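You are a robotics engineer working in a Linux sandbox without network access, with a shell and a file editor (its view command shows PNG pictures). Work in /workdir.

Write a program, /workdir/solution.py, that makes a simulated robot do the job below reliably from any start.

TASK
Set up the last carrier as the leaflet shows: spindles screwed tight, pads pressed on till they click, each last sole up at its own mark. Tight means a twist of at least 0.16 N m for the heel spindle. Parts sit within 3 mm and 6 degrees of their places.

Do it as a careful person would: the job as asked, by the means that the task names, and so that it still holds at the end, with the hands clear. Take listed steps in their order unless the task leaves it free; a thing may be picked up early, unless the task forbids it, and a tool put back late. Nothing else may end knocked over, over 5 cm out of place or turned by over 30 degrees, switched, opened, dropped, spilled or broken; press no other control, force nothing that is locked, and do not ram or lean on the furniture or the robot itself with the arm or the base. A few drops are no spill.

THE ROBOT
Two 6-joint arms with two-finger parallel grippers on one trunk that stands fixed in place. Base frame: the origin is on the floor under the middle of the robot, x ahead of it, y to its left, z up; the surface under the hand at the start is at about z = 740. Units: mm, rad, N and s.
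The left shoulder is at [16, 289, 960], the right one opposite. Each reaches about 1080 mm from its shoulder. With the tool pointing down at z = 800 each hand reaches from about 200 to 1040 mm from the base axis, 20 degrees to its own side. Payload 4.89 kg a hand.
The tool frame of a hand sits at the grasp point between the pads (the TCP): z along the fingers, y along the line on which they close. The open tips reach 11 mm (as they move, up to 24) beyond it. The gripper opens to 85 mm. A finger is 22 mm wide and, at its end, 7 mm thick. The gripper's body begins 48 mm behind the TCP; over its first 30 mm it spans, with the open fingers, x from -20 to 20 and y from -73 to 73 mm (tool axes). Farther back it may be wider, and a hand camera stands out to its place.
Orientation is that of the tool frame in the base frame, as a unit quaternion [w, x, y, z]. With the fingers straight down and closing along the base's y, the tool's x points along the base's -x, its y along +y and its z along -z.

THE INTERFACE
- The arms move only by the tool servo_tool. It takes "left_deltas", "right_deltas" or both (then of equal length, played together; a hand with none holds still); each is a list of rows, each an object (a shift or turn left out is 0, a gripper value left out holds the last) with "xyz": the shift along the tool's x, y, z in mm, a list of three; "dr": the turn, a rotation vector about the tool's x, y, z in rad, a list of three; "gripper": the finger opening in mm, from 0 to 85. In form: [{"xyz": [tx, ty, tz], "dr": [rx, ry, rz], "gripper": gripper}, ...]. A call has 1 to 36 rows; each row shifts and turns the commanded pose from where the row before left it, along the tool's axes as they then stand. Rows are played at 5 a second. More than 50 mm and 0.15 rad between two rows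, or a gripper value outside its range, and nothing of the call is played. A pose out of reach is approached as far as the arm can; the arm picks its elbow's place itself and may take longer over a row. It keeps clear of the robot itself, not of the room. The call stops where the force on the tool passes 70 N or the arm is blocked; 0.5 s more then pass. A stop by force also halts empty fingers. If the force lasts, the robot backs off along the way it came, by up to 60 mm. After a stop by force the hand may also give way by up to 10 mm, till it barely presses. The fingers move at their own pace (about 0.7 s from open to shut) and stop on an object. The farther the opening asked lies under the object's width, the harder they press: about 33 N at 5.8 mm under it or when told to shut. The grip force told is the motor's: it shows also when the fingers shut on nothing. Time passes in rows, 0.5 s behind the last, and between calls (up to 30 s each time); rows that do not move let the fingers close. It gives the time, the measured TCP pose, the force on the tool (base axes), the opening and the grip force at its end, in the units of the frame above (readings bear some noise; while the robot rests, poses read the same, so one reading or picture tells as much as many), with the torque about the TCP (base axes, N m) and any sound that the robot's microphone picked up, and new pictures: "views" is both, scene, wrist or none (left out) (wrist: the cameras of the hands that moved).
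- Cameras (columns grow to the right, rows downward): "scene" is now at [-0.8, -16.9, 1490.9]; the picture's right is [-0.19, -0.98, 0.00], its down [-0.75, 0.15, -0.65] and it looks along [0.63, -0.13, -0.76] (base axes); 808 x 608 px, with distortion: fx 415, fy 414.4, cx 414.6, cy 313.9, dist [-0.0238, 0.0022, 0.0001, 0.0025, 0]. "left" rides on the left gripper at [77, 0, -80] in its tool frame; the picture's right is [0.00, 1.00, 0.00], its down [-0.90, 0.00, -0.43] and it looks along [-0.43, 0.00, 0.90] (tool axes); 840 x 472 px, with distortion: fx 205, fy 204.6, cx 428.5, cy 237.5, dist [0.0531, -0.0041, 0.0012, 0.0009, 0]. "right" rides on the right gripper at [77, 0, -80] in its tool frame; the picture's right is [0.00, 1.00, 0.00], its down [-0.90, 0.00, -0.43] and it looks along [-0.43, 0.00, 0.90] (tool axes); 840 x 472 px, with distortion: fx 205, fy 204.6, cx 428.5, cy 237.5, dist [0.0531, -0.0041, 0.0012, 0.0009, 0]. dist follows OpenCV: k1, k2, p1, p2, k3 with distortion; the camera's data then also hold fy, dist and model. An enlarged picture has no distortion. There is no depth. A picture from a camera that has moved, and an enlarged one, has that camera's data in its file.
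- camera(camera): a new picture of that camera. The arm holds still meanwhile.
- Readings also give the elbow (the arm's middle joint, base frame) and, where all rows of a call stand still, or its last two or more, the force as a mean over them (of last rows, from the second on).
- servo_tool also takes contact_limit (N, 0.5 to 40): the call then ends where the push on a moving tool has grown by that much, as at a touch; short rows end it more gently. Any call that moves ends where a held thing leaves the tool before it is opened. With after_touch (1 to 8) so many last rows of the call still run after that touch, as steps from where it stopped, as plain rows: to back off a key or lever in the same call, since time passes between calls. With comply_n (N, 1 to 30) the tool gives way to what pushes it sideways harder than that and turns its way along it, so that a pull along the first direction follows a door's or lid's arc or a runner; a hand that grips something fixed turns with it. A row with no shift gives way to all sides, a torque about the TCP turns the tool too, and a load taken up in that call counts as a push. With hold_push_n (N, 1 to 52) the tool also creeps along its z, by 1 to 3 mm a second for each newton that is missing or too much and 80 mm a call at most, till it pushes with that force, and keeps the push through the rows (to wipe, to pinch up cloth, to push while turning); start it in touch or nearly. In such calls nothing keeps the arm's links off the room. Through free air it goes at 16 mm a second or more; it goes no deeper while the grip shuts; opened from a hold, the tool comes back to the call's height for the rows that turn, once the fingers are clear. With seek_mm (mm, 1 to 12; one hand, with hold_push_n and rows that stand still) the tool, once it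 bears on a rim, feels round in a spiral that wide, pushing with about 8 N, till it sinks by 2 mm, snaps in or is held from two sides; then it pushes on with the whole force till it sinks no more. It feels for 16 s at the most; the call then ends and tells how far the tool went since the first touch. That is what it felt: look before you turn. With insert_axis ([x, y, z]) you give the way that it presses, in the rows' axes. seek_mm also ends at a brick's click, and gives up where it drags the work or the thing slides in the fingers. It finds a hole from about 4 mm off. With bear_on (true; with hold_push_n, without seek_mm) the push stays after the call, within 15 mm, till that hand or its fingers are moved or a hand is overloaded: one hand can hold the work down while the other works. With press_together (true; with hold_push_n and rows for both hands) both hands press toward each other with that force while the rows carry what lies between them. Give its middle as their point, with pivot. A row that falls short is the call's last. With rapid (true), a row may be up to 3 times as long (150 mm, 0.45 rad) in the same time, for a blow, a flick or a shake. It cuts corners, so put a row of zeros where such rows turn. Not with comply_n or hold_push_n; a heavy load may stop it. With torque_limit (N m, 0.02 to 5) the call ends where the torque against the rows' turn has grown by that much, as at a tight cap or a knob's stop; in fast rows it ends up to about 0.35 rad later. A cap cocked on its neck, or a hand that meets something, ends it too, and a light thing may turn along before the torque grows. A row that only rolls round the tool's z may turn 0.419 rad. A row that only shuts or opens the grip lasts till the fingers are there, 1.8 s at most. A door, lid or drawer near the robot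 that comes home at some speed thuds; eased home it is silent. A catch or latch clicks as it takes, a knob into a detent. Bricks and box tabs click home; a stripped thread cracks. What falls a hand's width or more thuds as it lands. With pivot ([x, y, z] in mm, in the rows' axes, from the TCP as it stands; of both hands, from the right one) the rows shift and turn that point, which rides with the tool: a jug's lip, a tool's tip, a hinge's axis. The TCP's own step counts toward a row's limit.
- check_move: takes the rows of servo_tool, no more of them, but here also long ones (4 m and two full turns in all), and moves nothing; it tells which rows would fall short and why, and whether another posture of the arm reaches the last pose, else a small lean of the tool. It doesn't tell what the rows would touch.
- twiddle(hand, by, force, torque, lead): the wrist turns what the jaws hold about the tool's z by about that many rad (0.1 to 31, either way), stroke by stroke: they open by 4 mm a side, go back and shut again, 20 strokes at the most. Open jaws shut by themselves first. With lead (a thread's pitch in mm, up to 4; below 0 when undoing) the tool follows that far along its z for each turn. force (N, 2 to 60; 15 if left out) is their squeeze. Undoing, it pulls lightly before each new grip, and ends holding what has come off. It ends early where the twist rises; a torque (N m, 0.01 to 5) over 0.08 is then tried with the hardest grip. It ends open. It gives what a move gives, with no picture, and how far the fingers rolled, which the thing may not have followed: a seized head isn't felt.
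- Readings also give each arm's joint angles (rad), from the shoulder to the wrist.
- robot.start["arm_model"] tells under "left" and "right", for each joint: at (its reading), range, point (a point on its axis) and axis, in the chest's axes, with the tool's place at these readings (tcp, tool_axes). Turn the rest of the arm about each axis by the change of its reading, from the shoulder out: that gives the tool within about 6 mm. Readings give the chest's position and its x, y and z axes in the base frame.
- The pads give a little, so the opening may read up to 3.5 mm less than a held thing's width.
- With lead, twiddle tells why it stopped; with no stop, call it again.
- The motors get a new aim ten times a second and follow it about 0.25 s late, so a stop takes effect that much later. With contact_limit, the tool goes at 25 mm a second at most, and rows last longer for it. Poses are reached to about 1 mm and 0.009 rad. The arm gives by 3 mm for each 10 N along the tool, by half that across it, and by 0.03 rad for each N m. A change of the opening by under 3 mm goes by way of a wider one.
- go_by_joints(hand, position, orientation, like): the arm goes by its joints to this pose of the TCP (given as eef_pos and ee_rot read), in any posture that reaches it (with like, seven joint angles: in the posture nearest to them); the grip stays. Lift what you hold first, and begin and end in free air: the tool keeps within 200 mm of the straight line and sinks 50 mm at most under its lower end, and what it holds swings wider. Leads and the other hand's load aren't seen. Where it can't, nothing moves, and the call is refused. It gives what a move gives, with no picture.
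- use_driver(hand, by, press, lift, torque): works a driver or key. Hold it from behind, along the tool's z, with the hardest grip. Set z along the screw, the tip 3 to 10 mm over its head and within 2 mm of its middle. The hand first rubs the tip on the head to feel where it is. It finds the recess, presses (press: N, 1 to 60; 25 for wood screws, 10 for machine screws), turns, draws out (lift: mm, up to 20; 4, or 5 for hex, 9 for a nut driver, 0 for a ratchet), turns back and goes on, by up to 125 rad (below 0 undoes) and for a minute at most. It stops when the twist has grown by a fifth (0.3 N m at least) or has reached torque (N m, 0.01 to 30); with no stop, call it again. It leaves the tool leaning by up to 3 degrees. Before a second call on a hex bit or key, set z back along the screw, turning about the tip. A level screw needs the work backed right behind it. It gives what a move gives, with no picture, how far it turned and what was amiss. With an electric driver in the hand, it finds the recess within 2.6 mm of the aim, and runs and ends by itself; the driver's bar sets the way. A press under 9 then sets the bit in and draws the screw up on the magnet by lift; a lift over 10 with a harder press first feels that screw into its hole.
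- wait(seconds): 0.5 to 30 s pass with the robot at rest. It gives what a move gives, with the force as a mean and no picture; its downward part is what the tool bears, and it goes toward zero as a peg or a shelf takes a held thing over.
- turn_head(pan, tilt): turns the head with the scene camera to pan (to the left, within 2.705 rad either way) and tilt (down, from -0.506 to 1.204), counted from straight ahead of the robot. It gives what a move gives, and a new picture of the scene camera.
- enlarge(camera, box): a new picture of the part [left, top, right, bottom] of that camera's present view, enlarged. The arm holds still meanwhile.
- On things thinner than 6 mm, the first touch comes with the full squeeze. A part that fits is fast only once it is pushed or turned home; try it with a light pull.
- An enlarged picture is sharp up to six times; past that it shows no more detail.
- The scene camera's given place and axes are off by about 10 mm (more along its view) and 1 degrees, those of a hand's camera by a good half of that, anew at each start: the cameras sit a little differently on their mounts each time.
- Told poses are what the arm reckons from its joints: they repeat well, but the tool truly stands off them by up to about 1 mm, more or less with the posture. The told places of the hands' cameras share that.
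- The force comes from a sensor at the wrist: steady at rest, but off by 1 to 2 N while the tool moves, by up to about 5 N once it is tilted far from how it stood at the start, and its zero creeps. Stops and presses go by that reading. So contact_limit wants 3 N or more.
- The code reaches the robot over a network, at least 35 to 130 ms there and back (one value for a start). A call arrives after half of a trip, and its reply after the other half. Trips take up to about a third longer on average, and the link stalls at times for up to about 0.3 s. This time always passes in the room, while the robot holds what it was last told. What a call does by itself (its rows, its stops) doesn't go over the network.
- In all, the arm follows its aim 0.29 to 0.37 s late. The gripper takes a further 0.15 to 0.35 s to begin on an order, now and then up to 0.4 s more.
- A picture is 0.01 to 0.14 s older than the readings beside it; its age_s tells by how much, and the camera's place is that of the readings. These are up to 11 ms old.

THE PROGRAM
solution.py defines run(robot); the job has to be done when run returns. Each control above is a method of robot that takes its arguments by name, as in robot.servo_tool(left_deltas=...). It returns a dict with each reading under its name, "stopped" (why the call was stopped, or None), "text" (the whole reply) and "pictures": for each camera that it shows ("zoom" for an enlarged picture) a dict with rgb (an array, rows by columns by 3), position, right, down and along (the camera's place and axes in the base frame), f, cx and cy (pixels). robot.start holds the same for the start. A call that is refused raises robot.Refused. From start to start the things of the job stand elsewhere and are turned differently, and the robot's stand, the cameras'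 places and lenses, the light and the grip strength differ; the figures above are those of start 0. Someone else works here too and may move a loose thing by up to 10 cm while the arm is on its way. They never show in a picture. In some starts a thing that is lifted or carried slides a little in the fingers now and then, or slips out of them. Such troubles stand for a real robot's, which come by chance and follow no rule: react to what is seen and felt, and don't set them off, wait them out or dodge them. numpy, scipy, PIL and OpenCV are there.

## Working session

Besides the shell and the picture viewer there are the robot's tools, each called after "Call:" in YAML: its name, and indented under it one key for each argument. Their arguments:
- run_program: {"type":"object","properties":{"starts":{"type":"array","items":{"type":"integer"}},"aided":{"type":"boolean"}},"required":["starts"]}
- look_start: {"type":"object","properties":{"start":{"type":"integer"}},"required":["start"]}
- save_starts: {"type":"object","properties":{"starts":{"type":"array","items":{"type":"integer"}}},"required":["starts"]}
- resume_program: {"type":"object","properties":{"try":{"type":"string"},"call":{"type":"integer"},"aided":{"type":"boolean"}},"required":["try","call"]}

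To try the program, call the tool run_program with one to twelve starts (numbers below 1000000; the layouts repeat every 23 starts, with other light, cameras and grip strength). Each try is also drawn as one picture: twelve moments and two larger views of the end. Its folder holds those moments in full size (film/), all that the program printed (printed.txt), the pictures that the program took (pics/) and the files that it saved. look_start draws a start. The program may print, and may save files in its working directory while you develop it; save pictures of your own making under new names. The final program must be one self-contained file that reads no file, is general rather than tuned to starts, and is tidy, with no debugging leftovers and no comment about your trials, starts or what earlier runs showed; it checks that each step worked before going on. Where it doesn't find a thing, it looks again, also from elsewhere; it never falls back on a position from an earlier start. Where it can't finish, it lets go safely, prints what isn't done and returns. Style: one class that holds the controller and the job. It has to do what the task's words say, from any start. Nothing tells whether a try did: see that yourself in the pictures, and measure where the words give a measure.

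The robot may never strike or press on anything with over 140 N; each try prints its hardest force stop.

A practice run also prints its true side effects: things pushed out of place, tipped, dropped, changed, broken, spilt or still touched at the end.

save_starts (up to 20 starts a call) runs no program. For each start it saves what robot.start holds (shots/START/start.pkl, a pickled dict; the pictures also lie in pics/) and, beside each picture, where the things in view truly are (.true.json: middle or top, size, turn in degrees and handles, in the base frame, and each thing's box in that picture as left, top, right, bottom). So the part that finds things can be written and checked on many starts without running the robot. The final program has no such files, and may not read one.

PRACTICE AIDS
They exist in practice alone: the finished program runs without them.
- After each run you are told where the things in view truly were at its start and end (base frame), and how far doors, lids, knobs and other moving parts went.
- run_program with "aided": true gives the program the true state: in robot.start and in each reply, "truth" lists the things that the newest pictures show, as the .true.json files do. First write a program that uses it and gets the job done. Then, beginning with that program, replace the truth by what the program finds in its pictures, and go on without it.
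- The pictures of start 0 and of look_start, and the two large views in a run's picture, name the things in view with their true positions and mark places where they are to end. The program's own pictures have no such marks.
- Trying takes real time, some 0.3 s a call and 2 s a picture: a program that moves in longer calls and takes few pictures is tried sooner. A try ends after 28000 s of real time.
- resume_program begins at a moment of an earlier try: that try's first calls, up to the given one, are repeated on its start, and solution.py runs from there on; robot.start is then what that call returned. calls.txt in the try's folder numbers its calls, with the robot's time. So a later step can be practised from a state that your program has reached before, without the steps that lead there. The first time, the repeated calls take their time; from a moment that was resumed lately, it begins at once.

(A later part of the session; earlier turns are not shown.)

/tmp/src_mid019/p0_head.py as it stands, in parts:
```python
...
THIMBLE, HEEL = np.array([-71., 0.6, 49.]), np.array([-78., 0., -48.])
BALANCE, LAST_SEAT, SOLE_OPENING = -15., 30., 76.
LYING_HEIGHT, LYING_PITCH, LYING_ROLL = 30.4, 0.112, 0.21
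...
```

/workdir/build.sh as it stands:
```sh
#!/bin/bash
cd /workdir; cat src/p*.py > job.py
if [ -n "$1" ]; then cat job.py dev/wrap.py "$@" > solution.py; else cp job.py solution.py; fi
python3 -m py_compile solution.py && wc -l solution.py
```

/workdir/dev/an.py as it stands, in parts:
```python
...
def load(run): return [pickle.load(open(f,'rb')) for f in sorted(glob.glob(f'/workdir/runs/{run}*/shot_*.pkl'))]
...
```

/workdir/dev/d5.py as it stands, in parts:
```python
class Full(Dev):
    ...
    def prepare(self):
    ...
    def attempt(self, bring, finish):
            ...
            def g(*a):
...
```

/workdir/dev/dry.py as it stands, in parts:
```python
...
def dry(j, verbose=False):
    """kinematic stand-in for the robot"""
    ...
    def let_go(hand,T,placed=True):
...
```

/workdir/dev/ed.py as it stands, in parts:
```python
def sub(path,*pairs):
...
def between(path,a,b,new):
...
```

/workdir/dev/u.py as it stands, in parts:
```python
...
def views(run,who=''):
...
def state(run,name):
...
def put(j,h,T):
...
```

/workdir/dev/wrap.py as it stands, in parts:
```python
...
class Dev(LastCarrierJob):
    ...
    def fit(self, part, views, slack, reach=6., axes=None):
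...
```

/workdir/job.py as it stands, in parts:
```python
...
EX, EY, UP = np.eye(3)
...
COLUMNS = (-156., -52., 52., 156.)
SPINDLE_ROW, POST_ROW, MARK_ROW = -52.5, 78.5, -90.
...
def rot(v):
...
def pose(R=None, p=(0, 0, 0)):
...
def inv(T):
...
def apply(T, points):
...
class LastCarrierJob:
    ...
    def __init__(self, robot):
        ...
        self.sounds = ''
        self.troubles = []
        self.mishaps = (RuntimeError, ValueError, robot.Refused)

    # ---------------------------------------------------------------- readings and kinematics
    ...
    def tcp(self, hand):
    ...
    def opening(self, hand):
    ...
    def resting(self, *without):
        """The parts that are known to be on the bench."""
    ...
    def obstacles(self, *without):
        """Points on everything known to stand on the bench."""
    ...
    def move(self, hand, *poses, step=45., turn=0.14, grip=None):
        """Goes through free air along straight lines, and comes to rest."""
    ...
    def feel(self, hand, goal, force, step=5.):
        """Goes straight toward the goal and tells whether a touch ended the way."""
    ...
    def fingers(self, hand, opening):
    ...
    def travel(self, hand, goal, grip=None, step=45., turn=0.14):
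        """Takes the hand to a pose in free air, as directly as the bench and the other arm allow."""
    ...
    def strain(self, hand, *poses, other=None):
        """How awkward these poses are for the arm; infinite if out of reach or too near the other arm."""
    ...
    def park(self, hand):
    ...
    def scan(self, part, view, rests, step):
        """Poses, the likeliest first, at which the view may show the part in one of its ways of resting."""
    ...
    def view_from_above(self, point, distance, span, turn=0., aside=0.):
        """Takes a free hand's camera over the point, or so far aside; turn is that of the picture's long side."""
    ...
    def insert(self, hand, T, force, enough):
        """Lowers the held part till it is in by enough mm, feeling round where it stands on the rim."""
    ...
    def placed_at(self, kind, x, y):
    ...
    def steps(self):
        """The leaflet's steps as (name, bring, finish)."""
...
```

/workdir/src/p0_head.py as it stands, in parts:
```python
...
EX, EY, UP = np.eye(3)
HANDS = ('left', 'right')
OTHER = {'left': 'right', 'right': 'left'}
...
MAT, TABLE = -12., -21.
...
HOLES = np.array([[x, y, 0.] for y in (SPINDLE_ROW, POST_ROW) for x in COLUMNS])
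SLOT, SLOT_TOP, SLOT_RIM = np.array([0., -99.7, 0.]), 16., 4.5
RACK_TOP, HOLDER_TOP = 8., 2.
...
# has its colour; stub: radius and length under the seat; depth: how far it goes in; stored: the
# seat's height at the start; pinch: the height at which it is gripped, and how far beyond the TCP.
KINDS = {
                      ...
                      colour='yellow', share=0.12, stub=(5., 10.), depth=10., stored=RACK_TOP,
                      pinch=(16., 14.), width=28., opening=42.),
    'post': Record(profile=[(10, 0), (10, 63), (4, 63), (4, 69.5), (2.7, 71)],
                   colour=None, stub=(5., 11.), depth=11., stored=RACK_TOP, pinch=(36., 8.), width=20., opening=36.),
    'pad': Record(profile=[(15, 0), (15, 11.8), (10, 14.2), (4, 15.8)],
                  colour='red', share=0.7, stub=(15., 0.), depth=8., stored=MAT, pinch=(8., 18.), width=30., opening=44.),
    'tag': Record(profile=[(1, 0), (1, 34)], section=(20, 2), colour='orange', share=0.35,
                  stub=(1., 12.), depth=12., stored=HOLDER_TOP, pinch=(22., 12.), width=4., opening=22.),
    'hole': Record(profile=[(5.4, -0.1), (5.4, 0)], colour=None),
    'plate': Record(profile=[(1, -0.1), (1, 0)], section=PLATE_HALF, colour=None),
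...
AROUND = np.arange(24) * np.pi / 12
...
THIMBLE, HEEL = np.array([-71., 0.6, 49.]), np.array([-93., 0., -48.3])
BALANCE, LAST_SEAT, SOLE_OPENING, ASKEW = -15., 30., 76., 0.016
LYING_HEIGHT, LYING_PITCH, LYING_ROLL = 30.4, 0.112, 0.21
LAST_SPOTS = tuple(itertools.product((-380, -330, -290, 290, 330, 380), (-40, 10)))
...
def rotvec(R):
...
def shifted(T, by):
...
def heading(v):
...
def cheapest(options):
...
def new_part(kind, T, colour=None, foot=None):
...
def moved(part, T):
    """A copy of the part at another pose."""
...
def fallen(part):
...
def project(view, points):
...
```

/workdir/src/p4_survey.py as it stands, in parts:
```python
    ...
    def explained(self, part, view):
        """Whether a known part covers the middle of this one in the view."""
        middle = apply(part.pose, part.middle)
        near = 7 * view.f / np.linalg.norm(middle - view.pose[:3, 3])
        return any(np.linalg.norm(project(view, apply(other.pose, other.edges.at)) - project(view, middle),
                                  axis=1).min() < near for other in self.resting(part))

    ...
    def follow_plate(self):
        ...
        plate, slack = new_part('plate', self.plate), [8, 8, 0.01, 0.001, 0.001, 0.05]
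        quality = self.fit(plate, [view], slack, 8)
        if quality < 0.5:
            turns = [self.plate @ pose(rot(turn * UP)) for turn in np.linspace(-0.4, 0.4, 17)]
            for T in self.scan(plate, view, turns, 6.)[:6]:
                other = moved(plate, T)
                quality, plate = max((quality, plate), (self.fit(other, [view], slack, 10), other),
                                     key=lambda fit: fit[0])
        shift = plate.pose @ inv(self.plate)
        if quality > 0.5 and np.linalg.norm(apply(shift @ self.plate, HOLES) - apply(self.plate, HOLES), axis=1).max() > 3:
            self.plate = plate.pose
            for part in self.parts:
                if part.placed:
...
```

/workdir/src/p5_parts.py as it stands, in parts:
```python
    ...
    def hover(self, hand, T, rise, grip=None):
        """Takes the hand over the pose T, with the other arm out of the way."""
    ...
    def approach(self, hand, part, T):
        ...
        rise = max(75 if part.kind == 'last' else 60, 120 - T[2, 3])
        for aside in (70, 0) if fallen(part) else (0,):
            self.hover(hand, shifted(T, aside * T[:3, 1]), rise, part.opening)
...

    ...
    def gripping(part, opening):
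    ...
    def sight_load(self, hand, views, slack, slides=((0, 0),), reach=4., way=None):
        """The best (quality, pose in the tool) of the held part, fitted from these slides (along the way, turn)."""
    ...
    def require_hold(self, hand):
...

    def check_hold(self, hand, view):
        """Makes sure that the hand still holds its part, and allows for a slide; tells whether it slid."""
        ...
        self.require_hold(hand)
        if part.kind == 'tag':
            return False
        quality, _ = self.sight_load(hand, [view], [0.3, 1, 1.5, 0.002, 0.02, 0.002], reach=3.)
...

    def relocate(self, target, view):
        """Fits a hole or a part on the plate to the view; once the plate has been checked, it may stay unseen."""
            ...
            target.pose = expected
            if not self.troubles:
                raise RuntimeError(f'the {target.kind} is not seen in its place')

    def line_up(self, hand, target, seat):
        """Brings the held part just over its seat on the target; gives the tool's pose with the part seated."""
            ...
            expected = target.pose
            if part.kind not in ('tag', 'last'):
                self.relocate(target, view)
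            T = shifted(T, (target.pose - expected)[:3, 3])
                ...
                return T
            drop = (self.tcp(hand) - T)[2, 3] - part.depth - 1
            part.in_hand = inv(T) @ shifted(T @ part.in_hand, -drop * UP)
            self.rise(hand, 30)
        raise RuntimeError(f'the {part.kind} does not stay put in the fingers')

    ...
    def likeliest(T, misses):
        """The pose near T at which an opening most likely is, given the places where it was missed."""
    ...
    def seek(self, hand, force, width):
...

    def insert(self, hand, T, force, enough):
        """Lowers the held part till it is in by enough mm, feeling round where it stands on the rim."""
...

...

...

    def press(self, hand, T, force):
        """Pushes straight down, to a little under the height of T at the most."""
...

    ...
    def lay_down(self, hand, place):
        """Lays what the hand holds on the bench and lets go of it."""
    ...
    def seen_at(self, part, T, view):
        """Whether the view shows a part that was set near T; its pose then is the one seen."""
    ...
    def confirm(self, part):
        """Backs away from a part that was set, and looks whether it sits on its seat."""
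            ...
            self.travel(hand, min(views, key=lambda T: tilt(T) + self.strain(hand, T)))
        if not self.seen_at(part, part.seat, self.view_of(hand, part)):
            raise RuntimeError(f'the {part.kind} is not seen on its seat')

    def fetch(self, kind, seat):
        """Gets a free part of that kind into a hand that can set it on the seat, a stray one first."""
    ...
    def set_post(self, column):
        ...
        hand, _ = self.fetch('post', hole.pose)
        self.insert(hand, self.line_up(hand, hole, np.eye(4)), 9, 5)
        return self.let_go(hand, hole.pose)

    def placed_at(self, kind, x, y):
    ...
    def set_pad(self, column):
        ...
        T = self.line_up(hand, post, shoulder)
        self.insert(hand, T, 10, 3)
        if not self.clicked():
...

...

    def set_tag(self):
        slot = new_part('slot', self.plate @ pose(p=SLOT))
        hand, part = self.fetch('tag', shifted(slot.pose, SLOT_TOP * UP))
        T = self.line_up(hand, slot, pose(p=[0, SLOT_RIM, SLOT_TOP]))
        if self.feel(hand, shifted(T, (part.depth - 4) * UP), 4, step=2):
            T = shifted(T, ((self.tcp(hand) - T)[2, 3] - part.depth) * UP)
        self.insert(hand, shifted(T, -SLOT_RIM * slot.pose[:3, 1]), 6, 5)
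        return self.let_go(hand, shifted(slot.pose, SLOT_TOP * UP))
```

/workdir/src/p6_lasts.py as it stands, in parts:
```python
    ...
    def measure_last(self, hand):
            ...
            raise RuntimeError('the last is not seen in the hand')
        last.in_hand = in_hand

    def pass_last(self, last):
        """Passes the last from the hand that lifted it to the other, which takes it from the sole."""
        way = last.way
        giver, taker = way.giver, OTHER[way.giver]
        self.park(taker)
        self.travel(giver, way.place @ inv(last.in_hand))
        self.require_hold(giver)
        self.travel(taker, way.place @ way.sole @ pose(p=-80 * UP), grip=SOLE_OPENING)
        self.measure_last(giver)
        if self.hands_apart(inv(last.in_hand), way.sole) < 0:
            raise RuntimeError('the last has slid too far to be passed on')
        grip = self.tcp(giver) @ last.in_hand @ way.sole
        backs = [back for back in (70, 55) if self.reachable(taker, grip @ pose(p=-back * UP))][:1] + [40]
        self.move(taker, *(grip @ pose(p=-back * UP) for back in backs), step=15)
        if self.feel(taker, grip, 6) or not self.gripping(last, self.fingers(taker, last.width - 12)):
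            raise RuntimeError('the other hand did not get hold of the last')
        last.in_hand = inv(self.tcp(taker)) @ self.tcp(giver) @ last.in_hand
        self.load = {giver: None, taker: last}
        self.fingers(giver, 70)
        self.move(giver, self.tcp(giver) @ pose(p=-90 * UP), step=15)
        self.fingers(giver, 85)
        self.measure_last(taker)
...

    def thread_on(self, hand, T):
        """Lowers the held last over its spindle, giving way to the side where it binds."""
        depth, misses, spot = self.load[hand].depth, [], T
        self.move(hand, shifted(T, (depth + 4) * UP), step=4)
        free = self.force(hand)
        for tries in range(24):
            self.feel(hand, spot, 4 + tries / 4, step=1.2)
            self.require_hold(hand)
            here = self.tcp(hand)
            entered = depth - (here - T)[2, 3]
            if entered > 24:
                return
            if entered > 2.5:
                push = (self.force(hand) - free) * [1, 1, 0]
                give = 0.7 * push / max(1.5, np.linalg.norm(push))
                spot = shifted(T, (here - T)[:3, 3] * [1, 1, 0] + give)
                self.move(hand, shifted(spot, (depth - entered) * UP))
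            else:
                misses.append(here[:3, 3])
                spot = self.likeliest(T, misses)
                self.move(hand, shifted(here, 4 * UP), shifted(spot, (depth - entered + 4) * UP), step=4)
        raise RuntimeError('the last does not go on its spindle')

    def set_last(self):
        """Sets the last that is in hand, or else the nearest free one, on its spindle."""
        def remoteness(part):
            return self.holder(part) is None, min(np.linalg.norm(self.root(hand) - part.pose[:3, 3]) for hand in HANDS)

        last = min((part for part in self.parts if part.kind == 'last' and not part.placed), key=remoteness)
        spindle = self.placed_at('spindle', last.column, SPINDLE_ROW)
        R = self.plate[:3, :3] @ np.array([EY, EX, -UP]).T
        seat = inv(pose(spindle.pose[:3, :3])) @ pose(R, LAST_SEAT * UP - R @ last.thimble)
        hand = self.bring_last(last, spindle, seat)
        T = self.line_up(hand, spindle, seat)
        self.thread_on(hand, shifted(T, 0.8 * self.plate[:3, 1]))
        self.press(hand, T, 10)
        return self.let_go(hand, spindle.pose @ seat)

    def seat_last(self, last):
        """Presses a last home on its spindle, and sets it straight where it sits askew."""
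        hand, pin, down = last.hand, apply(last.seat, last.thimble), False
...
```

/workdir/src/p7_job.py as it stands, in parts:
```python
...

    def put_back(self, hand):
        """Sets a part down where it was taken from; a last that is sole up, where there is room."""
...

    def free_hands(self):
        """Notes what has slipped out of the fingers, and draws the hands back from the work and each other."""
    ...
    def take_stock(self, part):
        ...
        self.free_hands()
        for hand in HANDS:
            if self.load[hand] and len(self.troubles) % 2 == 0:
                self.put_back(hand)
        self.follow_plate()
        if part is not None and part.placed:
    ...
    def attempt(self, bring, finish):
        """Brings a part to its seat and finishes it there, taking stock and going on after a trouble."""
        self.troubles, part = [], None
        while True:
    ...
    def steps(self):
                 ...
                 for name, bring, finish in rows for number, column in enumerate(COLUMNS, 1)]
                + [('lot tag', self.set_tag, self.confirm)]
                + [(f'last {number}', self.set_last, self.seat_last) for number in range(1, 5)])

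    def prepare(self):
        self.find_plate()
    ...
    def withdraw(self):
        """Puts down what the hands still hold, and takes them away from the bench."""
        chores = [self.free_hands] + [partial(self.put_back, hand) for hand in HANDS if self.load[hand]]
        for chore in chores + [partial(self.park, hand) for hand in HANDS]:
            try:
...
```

```bash
cd /workdir/dev && cat > t6.py <<'E'
from u import *
rows=[]
for run in sys.argv[1:]:
    fits=pickle.load(open(f'/workdir/runs/{run}/fits.pkl','rb'))
    log=open(f'/workdir/runs/{run}/log.txt').read().split('\n')
    import re
    n=0
    for i,l in enumerate(log):
        m=re.match(r'\s*[\d.]+ (\d+) look \w+ confirm',l)
        if m and 'seen_at last' in log[i+1]:
            n=int(m.group(1)); v=Record(**pickle.load(open(f'/workdir/runs/{run}/view_{n:04d}.pkl','rb')))
            a=[list(map(float,x.split())) for x in re.findall(r'\[([-\d. e]+)\]',log[i+1])]; q=float(log[i+1].split()[4])
            pl=[t for t in v.truth if t['name']=='carrier plate']
            if not pl or q<0.85: continue
            P=pose(rot(np.radians(pl[0]['yaw'])*UP),pl[0]['centre'][:2]+[761])
            t=min((t for t in v.truth if t['name'].endswith('last')),key=lambda t:np.linalg.norm(apply(inv(P),t['centre'])-a[0]))
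            c=apply(inv(P),t['centre']); col=min(COLUMNS,key=lambda x:abs(x-c[0]))
            rows.append((c[0]-col-(0.8 if 'right' in t['name'] else -0.8),a[1][0],-71*a[2][2],a[2][1],a[1][2],q))
R=np.array(rows); print(R[np.argsort(R[:,0])].round(2)[::2]); g=R[np.abs(R[:,0])<2.5]; print('err x',np.std(g[:,1]-g[:,0]),'err yaw',np.std(g[:,2]-g[:,0]),'mean',np.std((g[:,1]+g[:,2])/2-g[:,0]),'truth',np.std(g[:,0]))
E
python3 t6.py $(ls ../runs | grep ^021)
```

```text
[[-8.77 -9.38 -8.52 -0.01 -0.23  0.93]
 [-4.53 -4.11 -3.55 -0.02 -0.05  0.93]
 [-3.12 -3.05 -2.13 -0.02 -0.34  0.92]
 [-3.12 -3.48 -3.55 -0.01 -0.23  0.92]
 [-3.12 -3.52 -2.84 -0.02 -0.08  0.91]
 [-3.12 -3.24 -2.84 -0.02  0.05  0.91]
 [-1.83 -1.88 -2.13  0.   -0.34  0.99]
 [-1.83 -2.17 -1.42 -0.   -0.03  0.94]
 [-1.13 -0.21 -0.   -0.    0.08  0.97]
 [-0.53 -0.37 -0.   -0.   -0.41  0.89]
 [-0.53 -1.18 -1.42 -0.   -0.78  0.87]
 [-0.42 -0.08 -0.    0.    0.2   0.98]
 [-0.29 -0.16  0.    0.    0.05  0.96]
 [ 0.18  0.08 -0.   -0.    0.06  0.85]
 [ 0.18  0.51  0.   -0.   -0.4   0.92]
 [ 0.29  0.37  0.71 -0.01  0.62  0.93]
 [ 0.29 -0.11 -0.71 -0.    0.2   0.97]
 [ 0.29  0.19 -0.   -0.    0.38  0.95]
 [ 0.42 -0.13  0.    0.    0.07  0.94]
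 [ 0.53  0.25  0.   -0.    0.27  0.99]
 [ 0.53  0.19  0.71  0.    0.57  0.97]
 [ 0.53 -0.38 -0.71  0.    0.68  0.95]
 [ 0.88  0.42 -0.   -0.01 -0.27  0.89]
 [ 1.13  1.12  1.42 -0.   -0.01  0.91]
 [ 1.13  0.88  0.71 -0.   -0.16  0.91]
 [ 5.48  5.97  4.26  0.02 -0.27  0.94]
 [ 5.48  5.84  5.68  0.01  0.27  0.98]]
err x 0.38288779960671426 err yaw 0.5656944970383232 mean 0.4372300378531317 truth 0.824254247530211
```

```bash
cd /workdir && cat dev/ed.py && cat > /tmp/e1.py <<'E'
import sys; sys.path.insert(0,'/workdir/dev')
from ed import *
sub('src/p0_head.py',
("BALANCE, LAST_SEAT, SOLE_OPENING, ASKEW = -15., 30., 76., 0.016", "BALANCE, LAST_SEAT, SOLE_OPENING = -15., 30., 76."),
("SLOT, SLOT_TOP, SLOT_RIM = np.array([0., -99.7, 0.]), 16., 4.5", "SLOT, SLOT_TOP = np.array([0., -99.7, 0.]), 16."),
("        self.troubles = []\n", "        self.troubles = []\n        self.plate_checked = False\n"))
sub('src/p4_survey.py',
('''        """Whether a known part covers the middle of this one in the view."""''',
 '''        """Whether something known covers the middle of this part in the view."""'''),
('''        return any(np.linalg.norm(project(view, apply(other.pose, other.edges.at)) - project(view, middle),
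                                  axis=1).min() < near for other in self.resting(part))''',
 '''        known = self.resting(part) + ([] if part.colour else [new_part('slot', self.plate @ pose(p=SLOT))])
        return any(np.linalg.norm(project(view, apply(other.pose, other.edges.at)) - project(view, middle),
                                  axis=1).min() < near for other in known)'''),
("near = 7 * view.f", "near = 7.5 * view.f"))
between('src/p4_survey.py', "        quality = self.fit(plate, [view], slack, 8)\n", "            self.plate = plate.pose\n",
'''        quality = self.fit(plate, [view], slack, 8)
        if quality < 0.5:
            turns = [self.plate @ pose(rot(turn * UP)) for turn in np.linspace(-0.4, 0.4, 17)]
            others = [moved(plate, T) for T in self.scan(plate, view, turns, 6.)[:6]]
            better, other = cheapest((-self.fit(other, [view], slack, 10), other) for other in others)[:2]
            plate = other if -better > max(0.65, quality + 0.25) else moved(plate, self.plate)
        shift, self.plate_checked = plate.pose @ inv(self.plate), True
        if np.linalg.norm(apply(plate.pose, HOLES) - apply(self.plate, HOLES), axis=1).max() > 3:
''')
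E
python3 /tmp/e1.py; sed -n '/def follow_plate/,$p' src/p4_survey.py
```

```text
def sub(path,*pairs):
    path='/workdir/src/'+path if '/' not in path else path
    s=open(path).read()
    for a,b in pairs:
        assert s.count(a)==1,(path,a,s.count(a)); s=s.replace(a,b)
    open(path,'w').write(s)
def between(path,a,b,new):
    path='/workdir/src/'+path if '/' not in path else path
    s=open(path).read(); i=s.index(a); k=s.index(b,i) if b else len(s); open(path,'w').write(s[:i]+new+s[k:])
    def follow_plate(self):
        """Looks whether the plate still lies where it did, and shifts all that is on it if not."""
        view = self.view_from_above(self.plate[:3, 3], 420, 760)
        plate, slack = new_part('plate', self.plate), [8, 8, 0.01, 0.001, 0.001, 0.05]
        quality = self.fit(plate, [view], slack, 8)
        if quality < 0.5:
            turns = [self.plate @ pose(rot(turn * UP)) for turn in np.linspace(-0.4, 0.4, 17)]
            for T in self.scan(plate, view, turns, 6.)[:6]:
                other = moved(plate, T)
                quality, plate = max((quality, plate), (self.fit(other, [view], slack, 10), other),
                                     key=lambda fit: fit[0])
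        shift = plate.pose @ inv(self.plate)
        if quality > 0.5 and np.linalg.norm(apply(shift @ self.plate, HOLES) - apply(self.plate, HOLES), axis=1).max() > 3:
            self.plate = plate.pose
            for part in self.parts:
                if part.placed:
                    part.pose, part.seat, part.grip = shift @ part.pose, shift @ part.seat, shift @ part.gripTraceback (most recent call last):
  File "/tmp/e1.py", line 3, in <module>
    sub('src/p0_head.py',
    ~~~^^^^^^^^^^^^^^^^^^
    ("BALANCE, LAST_SEAT, SOLE_OPENING, ASKEW = -15., 30., 76., 0.016", "BALANCE, LAST_SEAT, SOLE_OPENING = -15., 30., 76."),
    ^^^^^^^^^^^^^^^^^^^^^^^^^^^^^^^^^^^^^^^^^^^^^^^^^^^^^^^^^^^^^^^^^^^^^^^^^^^^^^^^^^^^^^^^^^^^^^^^^^^^^^^^^^^^^^^^^^^^^^^^^
    ("SLOT, SLOT_TOP, SLOT_RIM = np.array([0., -99.7, 0.]), 16., 4.5", "SLOT, SLOT_TOP = np.array([0., -99.7, 0.]), 16."),
    ^^^^^^^^^^^^^^^^^^^^^^^^^^^^^^^^^^^^^^^^^^^^^^^^^^^^^^^^^^^^^^^^^^^^^^^^^^^^^^^^^^^^^^^^^^^^^^^^^^^^^^^^^^^^^^^^^^^^^^
    ("        self.troubles = []\n", "        self.troubles = []\n        self.plate_checked = False\n"))
    ^^^^^^^^^^^^^^^^^^^^^^^^^^^^^^^^^^^^^^^^^^^^^^^^^^^^^^^^^^^^^^^^^^^^^^^^^^^^^^^^^^^^^^^^^^^^^^^^^^^^^
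  File "/workdir/dev/ed.py", line 5, in sub
    assert s.count(a)==1,(path,a,s.count(a)); s=s.replace(a,b)
           ^^^^^^^^^^^^^
AssertionError: ('src/p0_head.py', '        self.troubles = []\n', 0)
```

```bash
cd /workdir && head -24 src/p1_motion.py && python3 - <<'E'
s=open('/tmp/e1.py').read()
s=s.replace(''',
("        self.troubles = []\\n", "        self.troubles = []\\n        self.plate_checked = False\\n"))''',''')
sub('src/p1_motion.py',("        self.troubles = []\\n", "        self.troubles = []\\n        self.plate_checked = False\\n"))''')
exec(s)
E
sed -n '/def follow_plate/,$p' src/p4_survey.py
```

```text
class LastCarrierJob:
    """The controller of both arms and the job."""

    def __init__(self, robot):
        self.robot = robot
        self.state = dict(robot.start)
        self.lenses = dict(robot.start['pictures'])
        self.frame = {name: pose(p=PLATE_LEVEL * UP) for name in self.lenses}
        self.mount = {hand: inv(self.frame[hand] @ self.tcp(hand)) @ self.told_pose(self.lenses[hand])
                      for hand in HANDS}
        self.mount_error = {name: np.eye(4) for name in self.lenses}
        self.gains = {name: np.ones(3, np.float32) for name in self.lenses}
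        self.load = {hand: None for hand in HANDS}
        self.plate = None
        self.parts = [new_part(kind, np.eye(4)) for kind in ('pad', 'spindle', 'post') * 4 + ('tag',)]
        self.parts += [new_part('last', np.eye(4), colour, 'R') for colour in LAST_SCALE for _ in 'LR']
        for part in self.parts:
            part.lost = True
        self.fixtures = []
        self.visited = []
        self.sounds = ''
        self.troubles = []
        self.mishaps = (RuntimeError, ValueError, robot.Refused)

    def follow_plate(self):
        """Looks whether the plate still lies where it did, and shifts all that is on it if not."""
        view = self.view_from_above(self.plate[:3, 3], 420, 760)
        plate, slack = new_part('plate', self.plate), [8, 8, 0.01, 0.001, 0.001, 0.05]
        quality = self.fit(plate, [view], slack, 8)
        if quality < 0.5:
            turns = [self.plate @ pose(rot(turn * UP)) for turn in np.linspace(-0.4, 0.4, 17)]
            others = [moved(plate, T) for T in self.scan(plate, view, turns, 6.)[:6]]
            better, other = cheapest((-self.fit(other, [view], slack, 10), other) for other in others)[:2]
            plate = other if -better > max(0.65, quality + 0.25) else moved(plate, self.plate)
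        shift, self.plate_checked = plate.pose @ inv(self.plate), True
        if np.linalg.norm(apply(plate.pose, HOLES) - apply(self.plate, HOLES), axis=1).max() > 3:
            self.plate = plate.pose
            for part in self.parts:
                if part.placed:
                    part.pose, part.seat, part.grip = shift @ part.pose, shift @ part.seat, shift @ part.grip
```

```bash
cd /workdir && cat > /tmp/e2.py <<'E'
import sys; sys.path.insert(0,'/workdir/dev')
from ed import *
sub('p0_head.py',
("# seat's height at the start; pinch: the height at which it is gripped, and how far beyond the TCP.",
 "# seat's height at the start; pinch: the height at which it is gripped, and how far beyond the TCP;\n# rim: how far beside its opening it stands firm; push: the force that sets it in."),
("pinch=(16., 14.), width=28., opening=42.),", "pinch=(16., 14.), width=28., opening=42., rim=7., push=9.),"),
("""                   colour=None, stub=(5., 11.), depth=11., stored=RACK_TOP, pinch=(36., 8.), width=20., opening=36.),""",
 """                   colour=None, stub=(5., 11.), depth=11., stored=RACK_TOP,
                   pinch=(36., 8.), width=20., opening=36., rim=7., push=9.),"""),
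("""                  colour='red', share=0.7, stub=(15., 0.), depth=8., stored=MAT, pinch=(8., 18.), width=30., opening=44.),""",
 """                  colour='red', share=0.7, stub=(15., 0.), depth=8., stored=MAT,
                  pinch=(8., 18.), width=30., opening=44., push=10.),"""),
("""    'tag': Record(profile=[(1, 0), (1, 34)], section=(20, 2), colour='orange', share=0.35,
                  stub=(1., 12.), depth=12., stored=HOLDER_TOP, pinch=(22., 12.), width=4., opening=22.),""",
 """    'tag': Record(profile=[(1, 0), (1, 34)], section=(20, 2),
                  colour='orange', share=0.35, stub=(1., 12.), depth=12., stored=HOLDER_TOP,
                  pinch=(22., 12.), width=4., opening=22., rim=4.5, push=4.),"""))
sub('p5_parts.py',
("for aside in (70, 0) if fallen(part) else (0,):", "for aside in (70, 0) if fallen(part) or part.kind == 'tag' else (0,):"),
("            if not self.troubles:\n", "            if not self.plate_checked:\n"),
("            if part.kind not in ('tag', 'last'):\n                self.relocate", "            if target.kind in ('hole', 'post'):\n                self.relocate"),
("""            drop = (self.tcp(hand) - T)[2, 3] - part.depth - 1
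            part.in_hand = inv(T) @ shifted(T @ part.in_hand, -drop * UP)
""", """            self.note_slide(hand, (self.tcp(hand) - T)[2, 3] - part.depth - 1)
"""))
between('p5_parts.py', "    def check_hold(", "    def relocate(", '''    def note_slide(self, hand, drop):
        part, tool = self.load[hand], self.tcp(hand)
        part.in_hand = inv(tool) @ shifted(tool @ part.in_hand, -drop * UP)

    def check_hold(self, hand, view):
        """Makes sure that the hand still holds its part, and allows for a slide; tells whether it slid."""
        part, slack = self.load[hand], [0.3, 1, 2, 0.002, 0.01, 0.002]
        self.require_hold(hand)
        if part.kind in ('tag', 'last'):
            return part.kind == 'last' and self.check_last(hand, view)
        quality, _ = self.sight_load(hand, [view], slack, reach=3.)
        if quality > 0.8:
            return False
        better, in_hand = self.sight_load(hand, [view], slack, [(drop, 0) for drop in range(0, 46, 4)])
        if max(quality, better) < 0.35 and part.kind != 'pad':
            raise RuntimeError(f'the {part.kind} is not seen in the hand')
        drop = (self.tcp(hand) @ (part.in_hand - in_hand))[2, 3]
        if better < max(0.55, quality + 0.12) or drop < 4:
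            return False
        self.note_slide(hand, drop)
        return True

''')
between('p5_parts.py', "    def insert(", "    def press(", '''    def insert(self, hand, T, enough):
        """Lowers the held part till it is in by enough mm, feeling round where it stands on the rim."""
        part, misses, self.sounds = self.load[hand], [], ''

        def entered():
            return part.depth - (self.tcp(hand) - T)[2, 3]

        while len(misses) < 30:
            spot = self.likeliest(T, misses)
            over = shifted(spot, (part.depth - entered() + 4 if misses else part.depth + 4) * UP)
            self.move(hand, shifted(self.tcp(hand), (over - self.tcp(hand))[2, 3] * UP), over, step=4)
            self.feel(hand, shifted(spot, -3 * UP), part.push, step=part.push / 4)
            if 3 < entered() < enough:
                self.press(hand, T, part.push + 6)
            elif entered() < enough and part.kind in ('post', 'spindle') and len(misses) % 8 == 0:
                self.seek(hand, 10, 6)
            self.require_hold(hand)
            if entered() > enough or self.clicked():
                return
            misses.append(self.tcp(hand)[:3, 3])
        raise RuntimeError(f'the {part.kind} does not go in')

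    def drop_in(self, hand, target, seat):
        """Sets the held part into the target's opening; a touch on the rim first tells how low it hangs."""
        part = self.load[hand]
        T = self.line_up(hand, target, shifted(seat, part.rim * EY))
        if not self.feel(hand, shifted(T, (part.depth - 12) * UP), 4, step=1.5):
            raise RuntimeError(f'the {part.kind} does not meet the rim')
        lift = (self.tcp(hand) - T)[2, 3] - part.depth
        self.insert(hand, shifted(T, lift * UP - part.rim * target.pose[:3, 1]), part.depth - 4)
        return self.let_go(hand, target.pose @ seat)

''')
between('p5_parts.py', "        if part.kind == 'tag':\n            spot = part.seat", "        if not self.seen_at(part, part.seat", "")
sub('p5_parts.py',
("""        self.insert(hand, self.line_up(hand, hole, np.eye(4)), 9, 5)
        return self.let_go(hand, hole.pose)
""", """        return self.drop_in(hand, hole, np.eye(4))
"""),
("self.insert(hand, T, 10, 3)", "self.insert(hand, T, 3)"))
between('p5_parts.py', "    def set_tag(self):", None, '''    def set_tag(self):
        slot = new_part('slot', self.plate @ pose(p=SLOT))
        hand, _ = self.fetch('tag', shifted(slot.pose, SLOT_TOP * UP))
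        return self.drop_in(hand, slot, pose(p=SLOT_TOP * UP))

    def check_tag(self, tag):
        """Looks at the tag's face to see whether it stands upright on the bottom of the slot."""
        self.rise(tag.hand, max(0, tag.grip[2, 3] + 65 - self.tcp(tag.hand)[2, 3]))
        turn = heading(tag.seat[:3, 1]) + 0.4 * np.sin(2 * len(self.troubles))
        view = self.view_from_above(apply(tag.seat, tag.middle), 190, 200, turn, 130)
        twins = [moved(tag, tag.seat @ pose(rot(lean * EY), 15 * abs(lean) * UP)) for lean in (0, 0.3, -0.3)]
        cost, seen = cheapest((-self.fit(twin, [view], [2, 1, 2, 0.03, 0.1, 0.01], 4, tag.seat), twin.pose)
                              for twin in twins)
        if -cost < 0.55:
            raise RuntimeError('the tag is not seen in the slot')
        if abs(rotvec(inv(tag.seat) @ seen)[1]) > 0.08 or (seen - tag.seat)[2, 3] > 3:
            tag.pose, tag.placed = seen, False
            raise RuntimeError('the tag does not sit right')
''')
sub('p6_lasts.py',
("""        last.in_hand = in_hand

""", """        last.in_hand = in_hand
        last.glimpse = self.glimpse(hand, views[0])

    def glimpse(self, hand, view):
        \"\"\"How the held last shows to the hand's own camera and fingers, for telling later whether it slid.\"\"\"
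        quality, in_hand = self.sight_load(hand, [view], [3, 2, 3, 0.002, 0.002, 0.002], reach=6.)
        return Record(quality=quality, place=in_hand[:3, 3], opening=self.opening(hand))

    def check_last(self, hand, view):
        \"\"\"Tells whether the held last may have slid; if so, both hands meet again to measure it.\"\"\"
        last = self.load[hand]
        then, now = last.glimpse, self.glimpse(hand, view)
        if (then and now.quality > 0.6 * then.quality and abs(now.opening - then.opening) < 0.3
                and np.linalg.norm(now.place - then.place) < 3):
            return False
        self.travel(hand, last.way.place @ inv(last.in_hand))
        self.travel(OTHER[hand], last.way.watch, grip=85)
        self.measure_last(hand)
        self.park(OTHER[hand])
        return True

"""),
("""        self.move(giver, self.tcp(giver) @ pose(p=-90 * UP), step=15)
""", """        way.watch, last.glimpse = self.tcp(giver) @ pose(p=-90 * UP), None
        self.move(giver, way.watch, step=15)
"""))
between('p6_lasts.py', "    def thread_on(", "    def set_last(", '''    def thread_on(self, hand, T):
        """Feels for the spindle's pin with the held last, giving way to the side where it binds."""
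        last, misses, spot = self.load[hand], [], T
        last.glimpse = None
        self.move(hand, shifted(T, (last.depth + 4) * UP), step=4)
        free = self.force(hand)
        for tries in range(14):
            self.feel(hand, shifted(spot, (last.depth - 13) * UP), 3.5 + tries / 4, step=1)
            self.require_hold(hand)
            here = self.tcp(hand)
            entered = last.depth - (here - T)[2, 3]
            if entered > 9:
                return self.push_home(hand, T, free)
            if entered > 2.5:
                push = (self.force(hand) - free) * [1, 1, 0]
                give = 0.7 * push / max(1.5, np.linalg.norm(push))
                spot = shifted(T, (here - T)[:3, 3] * [1, 1, 0] + give)
                self.move(hand, shifted(spot, (last.depth - entered) * UP))
            else:
                misses.append(here[:3, 3])
                spot = self.likeliest(T, misses)
                self.move(hand, shifted(here, 4 * UP), shifted(spot, (last.depth - entered + 4) * UP), step=4)
        raise RuntimeError('the last does not go on its spindle')

    def push_home(self, hand, T, free):
        """Pushes the held last down its pin; where it jams, the hand eases off and shifts, to the heel first."""
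        across, along = self.plate[:3, :2].T
        stride, heights = -1.8, []
        for force in (7, 9, 12, 12, 12, 15, 15, 15, 15):
            self.press(hand, T, force)
            self.require_hold(hand)
            heights.append((self.tcp(hand) - T)[2, 3])
            if heights[-1] < 1.5 or heights[-1] < 6 and len(heights) > 3 and np.ptp(heights[-3:]) < 1:
                return
            push = self.force(hand) - free
            if push @ along * np.sign(stride) < -5:
                stride = -stride
            shift = 1.5 * UP + stride * along + np.clip(push @ across / 5, -0.8, 0.8) * across
            self.move(hand, shifted(self.tcp(hand), shift))
        raise RuntimeError('the last jams on its spindle')

''')
between('p6_lasts.py', "        T = self.line_up(hand, spindle, seat)\n", None, '''        self.thread_on(hand, self.line_up(hand, spindle, seat))
        last.home = False
        return self.let_go(hand, spindle.pose @ seat)

    def straighten(self, last):
        """Takes a last that sits askew, lifts its toe off the pad and sets it down straight."""
        hand, grip, T = last.hand, last.pose @ inv(last.in_hand), last.seat @ inv(last.in_hand)
        self.move(hand, shifted(grip, 50 * UP), grip=SOLE_OPENING)
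        self.feel(hand, grip, 6)
        free = self.force(hand)
        if not self.gripping(last, self.fingers(hand, last.width - 12)):
            raise RuntimeError('the fingers missed the last')
        self.load[hand], last.placed = last, False
        height = max(0, (self.tcp(hand) - T)[2, 3]) + 8
        self.feel(hand, shifted(self.tcp(hand), 8 * UP), 20, step=2)
        self.move(hand, shifted(T, height * UP), step=1.5, turn=0.02)
        self.push_home(hand, T, free)
        self.let_go(hand, last.seat)

    def seat_last(self, last):
        """Presses a last home on its spindle, and sets it straight where it sits askew."""
        for allowed in (1.5, 1.5, 1.8, 2.1, 2.4):
            if not last.home:
                last.home = self.press_on(last.hand, apply(last.seat, HEEL), (12, 20, 32), lambda height: height < 2)
            self.confirm(last)
            aside, rise = (apply(last.pose, point) - apply(last.seat, point) for point in (last.middle, last.thimble))
            last.home = last.home and rise[2] < 2.5
            if last.home and abs(aside @ self.plate[:3, 0]) < allowed:
                return
            self.straighten(last)
        raise RuntimeError('the last does not sit right on its spindle')

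    def revisit(self, column):
        """Goes back over the last at this mark, which the later work may have shifted."""
        last = next(part for part in self.parts if part.kind == 'last' and part.column == column)
        if not last.placed:
            return self.set_last()
        self.hover(last.hand, last.grip, 65, SOLE_OPENING)
        return last
''')
between('p7_job.py', "    def put_back(", "    def free_hands(", '''    def put_back(self, into_rack=True):
        """Sets down what a hand holds where it was taken from; a last that is sole up, where there is room."""
        for hand, part in [(hand, part) for hand, part in self.load.items() if part]:
            if part.kind == 'last' and hand != part.way.giver:
                tree = KDTree(self.obstacles())
                places = (pose(rot(yaw * UP) @ rot((np.pi + roll) * EX), [*spot, MAT + THIMBLE[2]])
                          for spot, yaw, roll in itertools.product(LAST_SPOTS, AROUND[::2], (0.3, -0.3)))
                self.lay_down(hand, cheapest((self.strain(hand, T @ inv(part.in_hand))
                                              - self.room_on_mat(part, T, tree), T) for T in places)[1])
                part.lost = True
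            elif into_rack and part.stub[1] and part.source[2, 2] > 0.99:
                self.drop_in(hand, Record(kind='rack', pose=part.source), np.eye(4)).placed = False
                self.rise(hand, 60)
            else:
                self.lay_down(hand, part.source)

''')
sub('p7_job.py',
("""        for hand in HANDS:
            if self.load[hand] and len(self.troubles) % 2 == 0:
                self.put_back(hand)
""", """        if any(self.load.values()) and len(self.troubles) % 3:
            return False
        self.put_back()
"""),
("self.troubles, part = [], None", "self.troubles, self.plate_checked, part = [], False, None"),
("[('lot tag', self.set_tag, self.confirm)]", "[('lot tag', self.set_tag, self.check_tag)]"),
("""self.seat_last) for number in range(1, 5)])""", """self.seat_last) for number in range(1, 5)]
                + [(f'check at mark {number}', partial(self.revisit, column), self.seat_last)
                   for number, column in enumerate(COLUMNS, 1)])"""),
("""        chores = [self.free_hands] + [partial(self.put_back, hand) for hand in HANDS if self.load[hand]]
""", """        chores = [self.free_hands, self.put_back, partial(self.put_back, into_rack=False)]
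"""))
E
python3 /tmp/e2.py && ./build.sh && cat dev/dry.py | head -70
```

```text
2011 solution.py
from u import *
import time, traceback
def dry(j, verbose=False):
    """kinematic stand-in for the robot"""
    j.path=0
    def servo(hand,rows,**lim):
        T=j.tcp(hand)
        for r in rows:
            T=T@pose(rot(r.get('dr',[0,0,0])),r.get('xyz',[0,0,0])); j.path+=0.2
            if 'gripper' in r:
                g=r['gripper']; tip=apply(T,12*UP)
                for p in j.parts:
                    at=apply(p.pose,p.pinch[0]*UP) if p.kind!='last' else None
                    if any(j.load[h] is p for h in HANDS) and (j.load[hand] is p or p.kind=='last' and np.linalg.norm(j.tcp(OTHER[hand])[:3,3]-tip)<120) or not p.lost and not j.holder(p) and (np.linalg.norm(at-tip)<20 if at is not None else np.linalg.norm(skin(p,p.pose)-tip,axis=1).min()<25 and g>30): g=max(g,p.width)
                j.state[hand+'_opening']=g
        put(j,hand,T); return {'stopped':None,hand+'_moment':[0,0,0]}
    j.servo=servo; j.feasible=lambda *a:True; j.force=lambda h:np.zeros(3)
    j.look=lambda cam,point=None,span=None: Record(pose=j.camera_pose(cam),camera=cam)
    j.fit=lambda *a,**k:0.95; j.has_colour=lambda *a:True; j.shows_hole=lambda *a:False; j.review=lambda v:None
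    def engage(hand,T): put(j,hand,shifted(T,9*UP))
    j.engage=engage; j.tighten=lambda *a:True; j.clicked=lambda:True
    def search(p): p.lost=False; p.placed=False; j.view_from_above(p.pose[:3,3]*[1,1,0],330,600)
    j.search=search
    pick=j.pick
    def pk(hand,part,T):
        print(f'{hand[0]}{tilt(T):.1f}',end=''); return pick(hand,part,T)
    j.pick=pk
    lg=j.let_go
    def let_go(hand,T,placed=True):
        print(f'>{hand[0]}{tilt(j.tcp(hand)):.1f}',end=' '); return lg(hand,T,placed)
    j.let_go=let_go
    return j
def go(j,steps=None):
    for name,bring,finish in steps or j.steps():
        try: j.attempt(bring,finish)
        except Exception as e: print('\nFAIL',name,repr(e)); traceback.print_exc(limit=-3); break
        if j.troubles: print('\n TROUBLES',name,j.troubles)
if __name__=='__main__':
  for n in sys.argv[1:]:
    t=time.time(); j=dry(bench(eval(n))); print('stand',n,end=': '); go(j); j.withdraw(); print(f'| rows {j.path:.0f}s cpu {time.time()-t:.0f}s',flush=True)
```

```bash
cd /workdir && python3 - <<'E'
import sys; sys.path.insert(0,'/workdir/dev')
from ed import *
sub('dev/dry.py',("    pick=j.pick\n","""    feel=j.feel
    def fl(hand,goal,*a,**k):
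        who=sys._getframe(1).f_code.co_name
        if who=='drop_in': put(j,hand,shifted(goal,12*UP)); return True
        return feel(hand,goal,*a,**k)
    j.feel=fl
    def press(hand,T,force): put(j,hand,shifted(j.tcp(hand),(T-j.tcp(hand))[2,3]*UP))
    j.press=press
    pick=j.pick
"""))
E
cat > dev/d6.py <<'E'
class Exp(Full):
    def save(self, name): self.log('SAVED', name, 'at call', Dev.count)
    def truth_of(self, name, near):
        B = self.frame['left']; c = [(apply(inv(B), t['centre']), t) for t in self.truth if name in t['name']]
        p, t = min(c, key=lambda o: np.linalg.norm(o[0] - near)); return p.round(1), t['yaw'], t['tilt']
    def lasts(self):
        last = next(p for p in self.parts if p.kind == 'last' and p.placed); hand = last.hand
        # straightening from both sides
        for yaw in (0.1, -0.1):
            seat = last.seat; pin = apply(seat, last.thimble)
            last.seat = pose(rot(yaw * UP), pin) @ pose(p=-pin) @ seat
            self.straighten(last); last.seat = seat
            self.log('EXP askew', yaw); self.seat_last(last); self.log('EXP done', self.truth_of('last', seat[:3, 3]))
        spindle = self.placed_at('spindle', last.column, SPINDLE_ROW); seat = inv(spindle.pose) @ last.seat
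        for dx, dy, pitch in ((0, 3, 0), (0, -3, 0), (2, 0, 0), (0, 5, 0), (-1.5, 1.5, 0), (0, 0, 0.05), (0, 0, -0.04)):
            grip = last.pose @ inv(last.in_hand)
            self.move(hand, shifted(grip, 50 * UP), grip=SOLE_OPENING); self.feel(hand, grip, 6); self.fingers(hand, last.width - 12)
            self.load[hand], last.placed, last.glimpse = last, False, None
            self.feel(hand, shifted(self.tcp(hand), 60 * UP), 20, step=4)
            for k in range(3):
                T = self.line_up(hand, spindle, seat)
                self.log('EXP error', dx, dy, pitch, 'T', T[:3, 3])
                E = pose(rot(-pitch * EX), T[:3, 3] + [dx, dy, 0]) @ pose(p=-T[:3, 3]) @ T if k == 0 else T
                try: self.thread_on(hand, E); break
                except RuntimeError as e: self.log('EXP failed', e); self.free_hands()
            last.home = False; self.let_go(hand, spindle.pose @ seat)
            self.seat_last(last); self.log('EXP done', self.truth_of('last', last.seat[:3, 3]))
    def tags(self):
        tag = next(p for p in self.parts if p.kind == 'tag')
        hand, _ = self.fetch('tag', self.plate @ pose(p=SLOT + SLOT_TOP * UP)); self.put_back()
        hand, _ = self.fetch('post', self.plate @ pose(p=[52, POST_ROW, 0])); self.put_back()
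        self.attempt(self.set_tag, self.check_tag)
    def work(self):
        try:
            self.prepare(); steps = self.steps()
            for i in (1, 5, 9): self.attempt(*steps[i][1:])
            self.tags()
            keep = [p for p in self.parts if p.kind == 'last' and p.column != -52]
            for p in keep: p.placed = True
            self.attempt(*steps[13][1:])
            for p in keep: p.placed = False
            self.lasts()
        except Exception: print(traceback.format_exc()[-900:])
def run(robot):
    j = Exp(robot); t = time.time(); j.work(); print('clock', round(j.state['clock']), 'wall', round(time.time() - t))
E
./build.sh dev/d5.py dev/d6.py; cd dev; timeout 500 python3 dry.py 2 2>&1 | tail -20
```

```text
2131 solution.py
stand 2: l0.0>l0.0 l0.0>l0.0 l0.0>l0.0 l0.0>l0.0 l0.0>l0.0 l0.0>l0.0 l0.0>l0.0 l0.0>l0.0 l0.1>l0.1 l0.0>l0.0 l0.0>l0.0 l0.0>l0.0 l0.0>l0.0 r0.4>l0.1 r0.4>l0.1 l0.2>r0.1 l0.4>l0.4 r0.4>l0.1 | rows 713s cpu 130s
```

```bash
cd /workdir && ./build.sh dev/d5.py dev/d6.py && tail -5 solution.py
```

```text
2131 solution.py
            for p in keep: p.placed = False
            self.lasts()
        except Exception: print(traceback.format_exc()[-900:])
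def run(robot):
    j = Exp(robot); t = time.time(); j.work(); print('clock', round(j.state['clock']), 'wall', round(time.time() - t))
```

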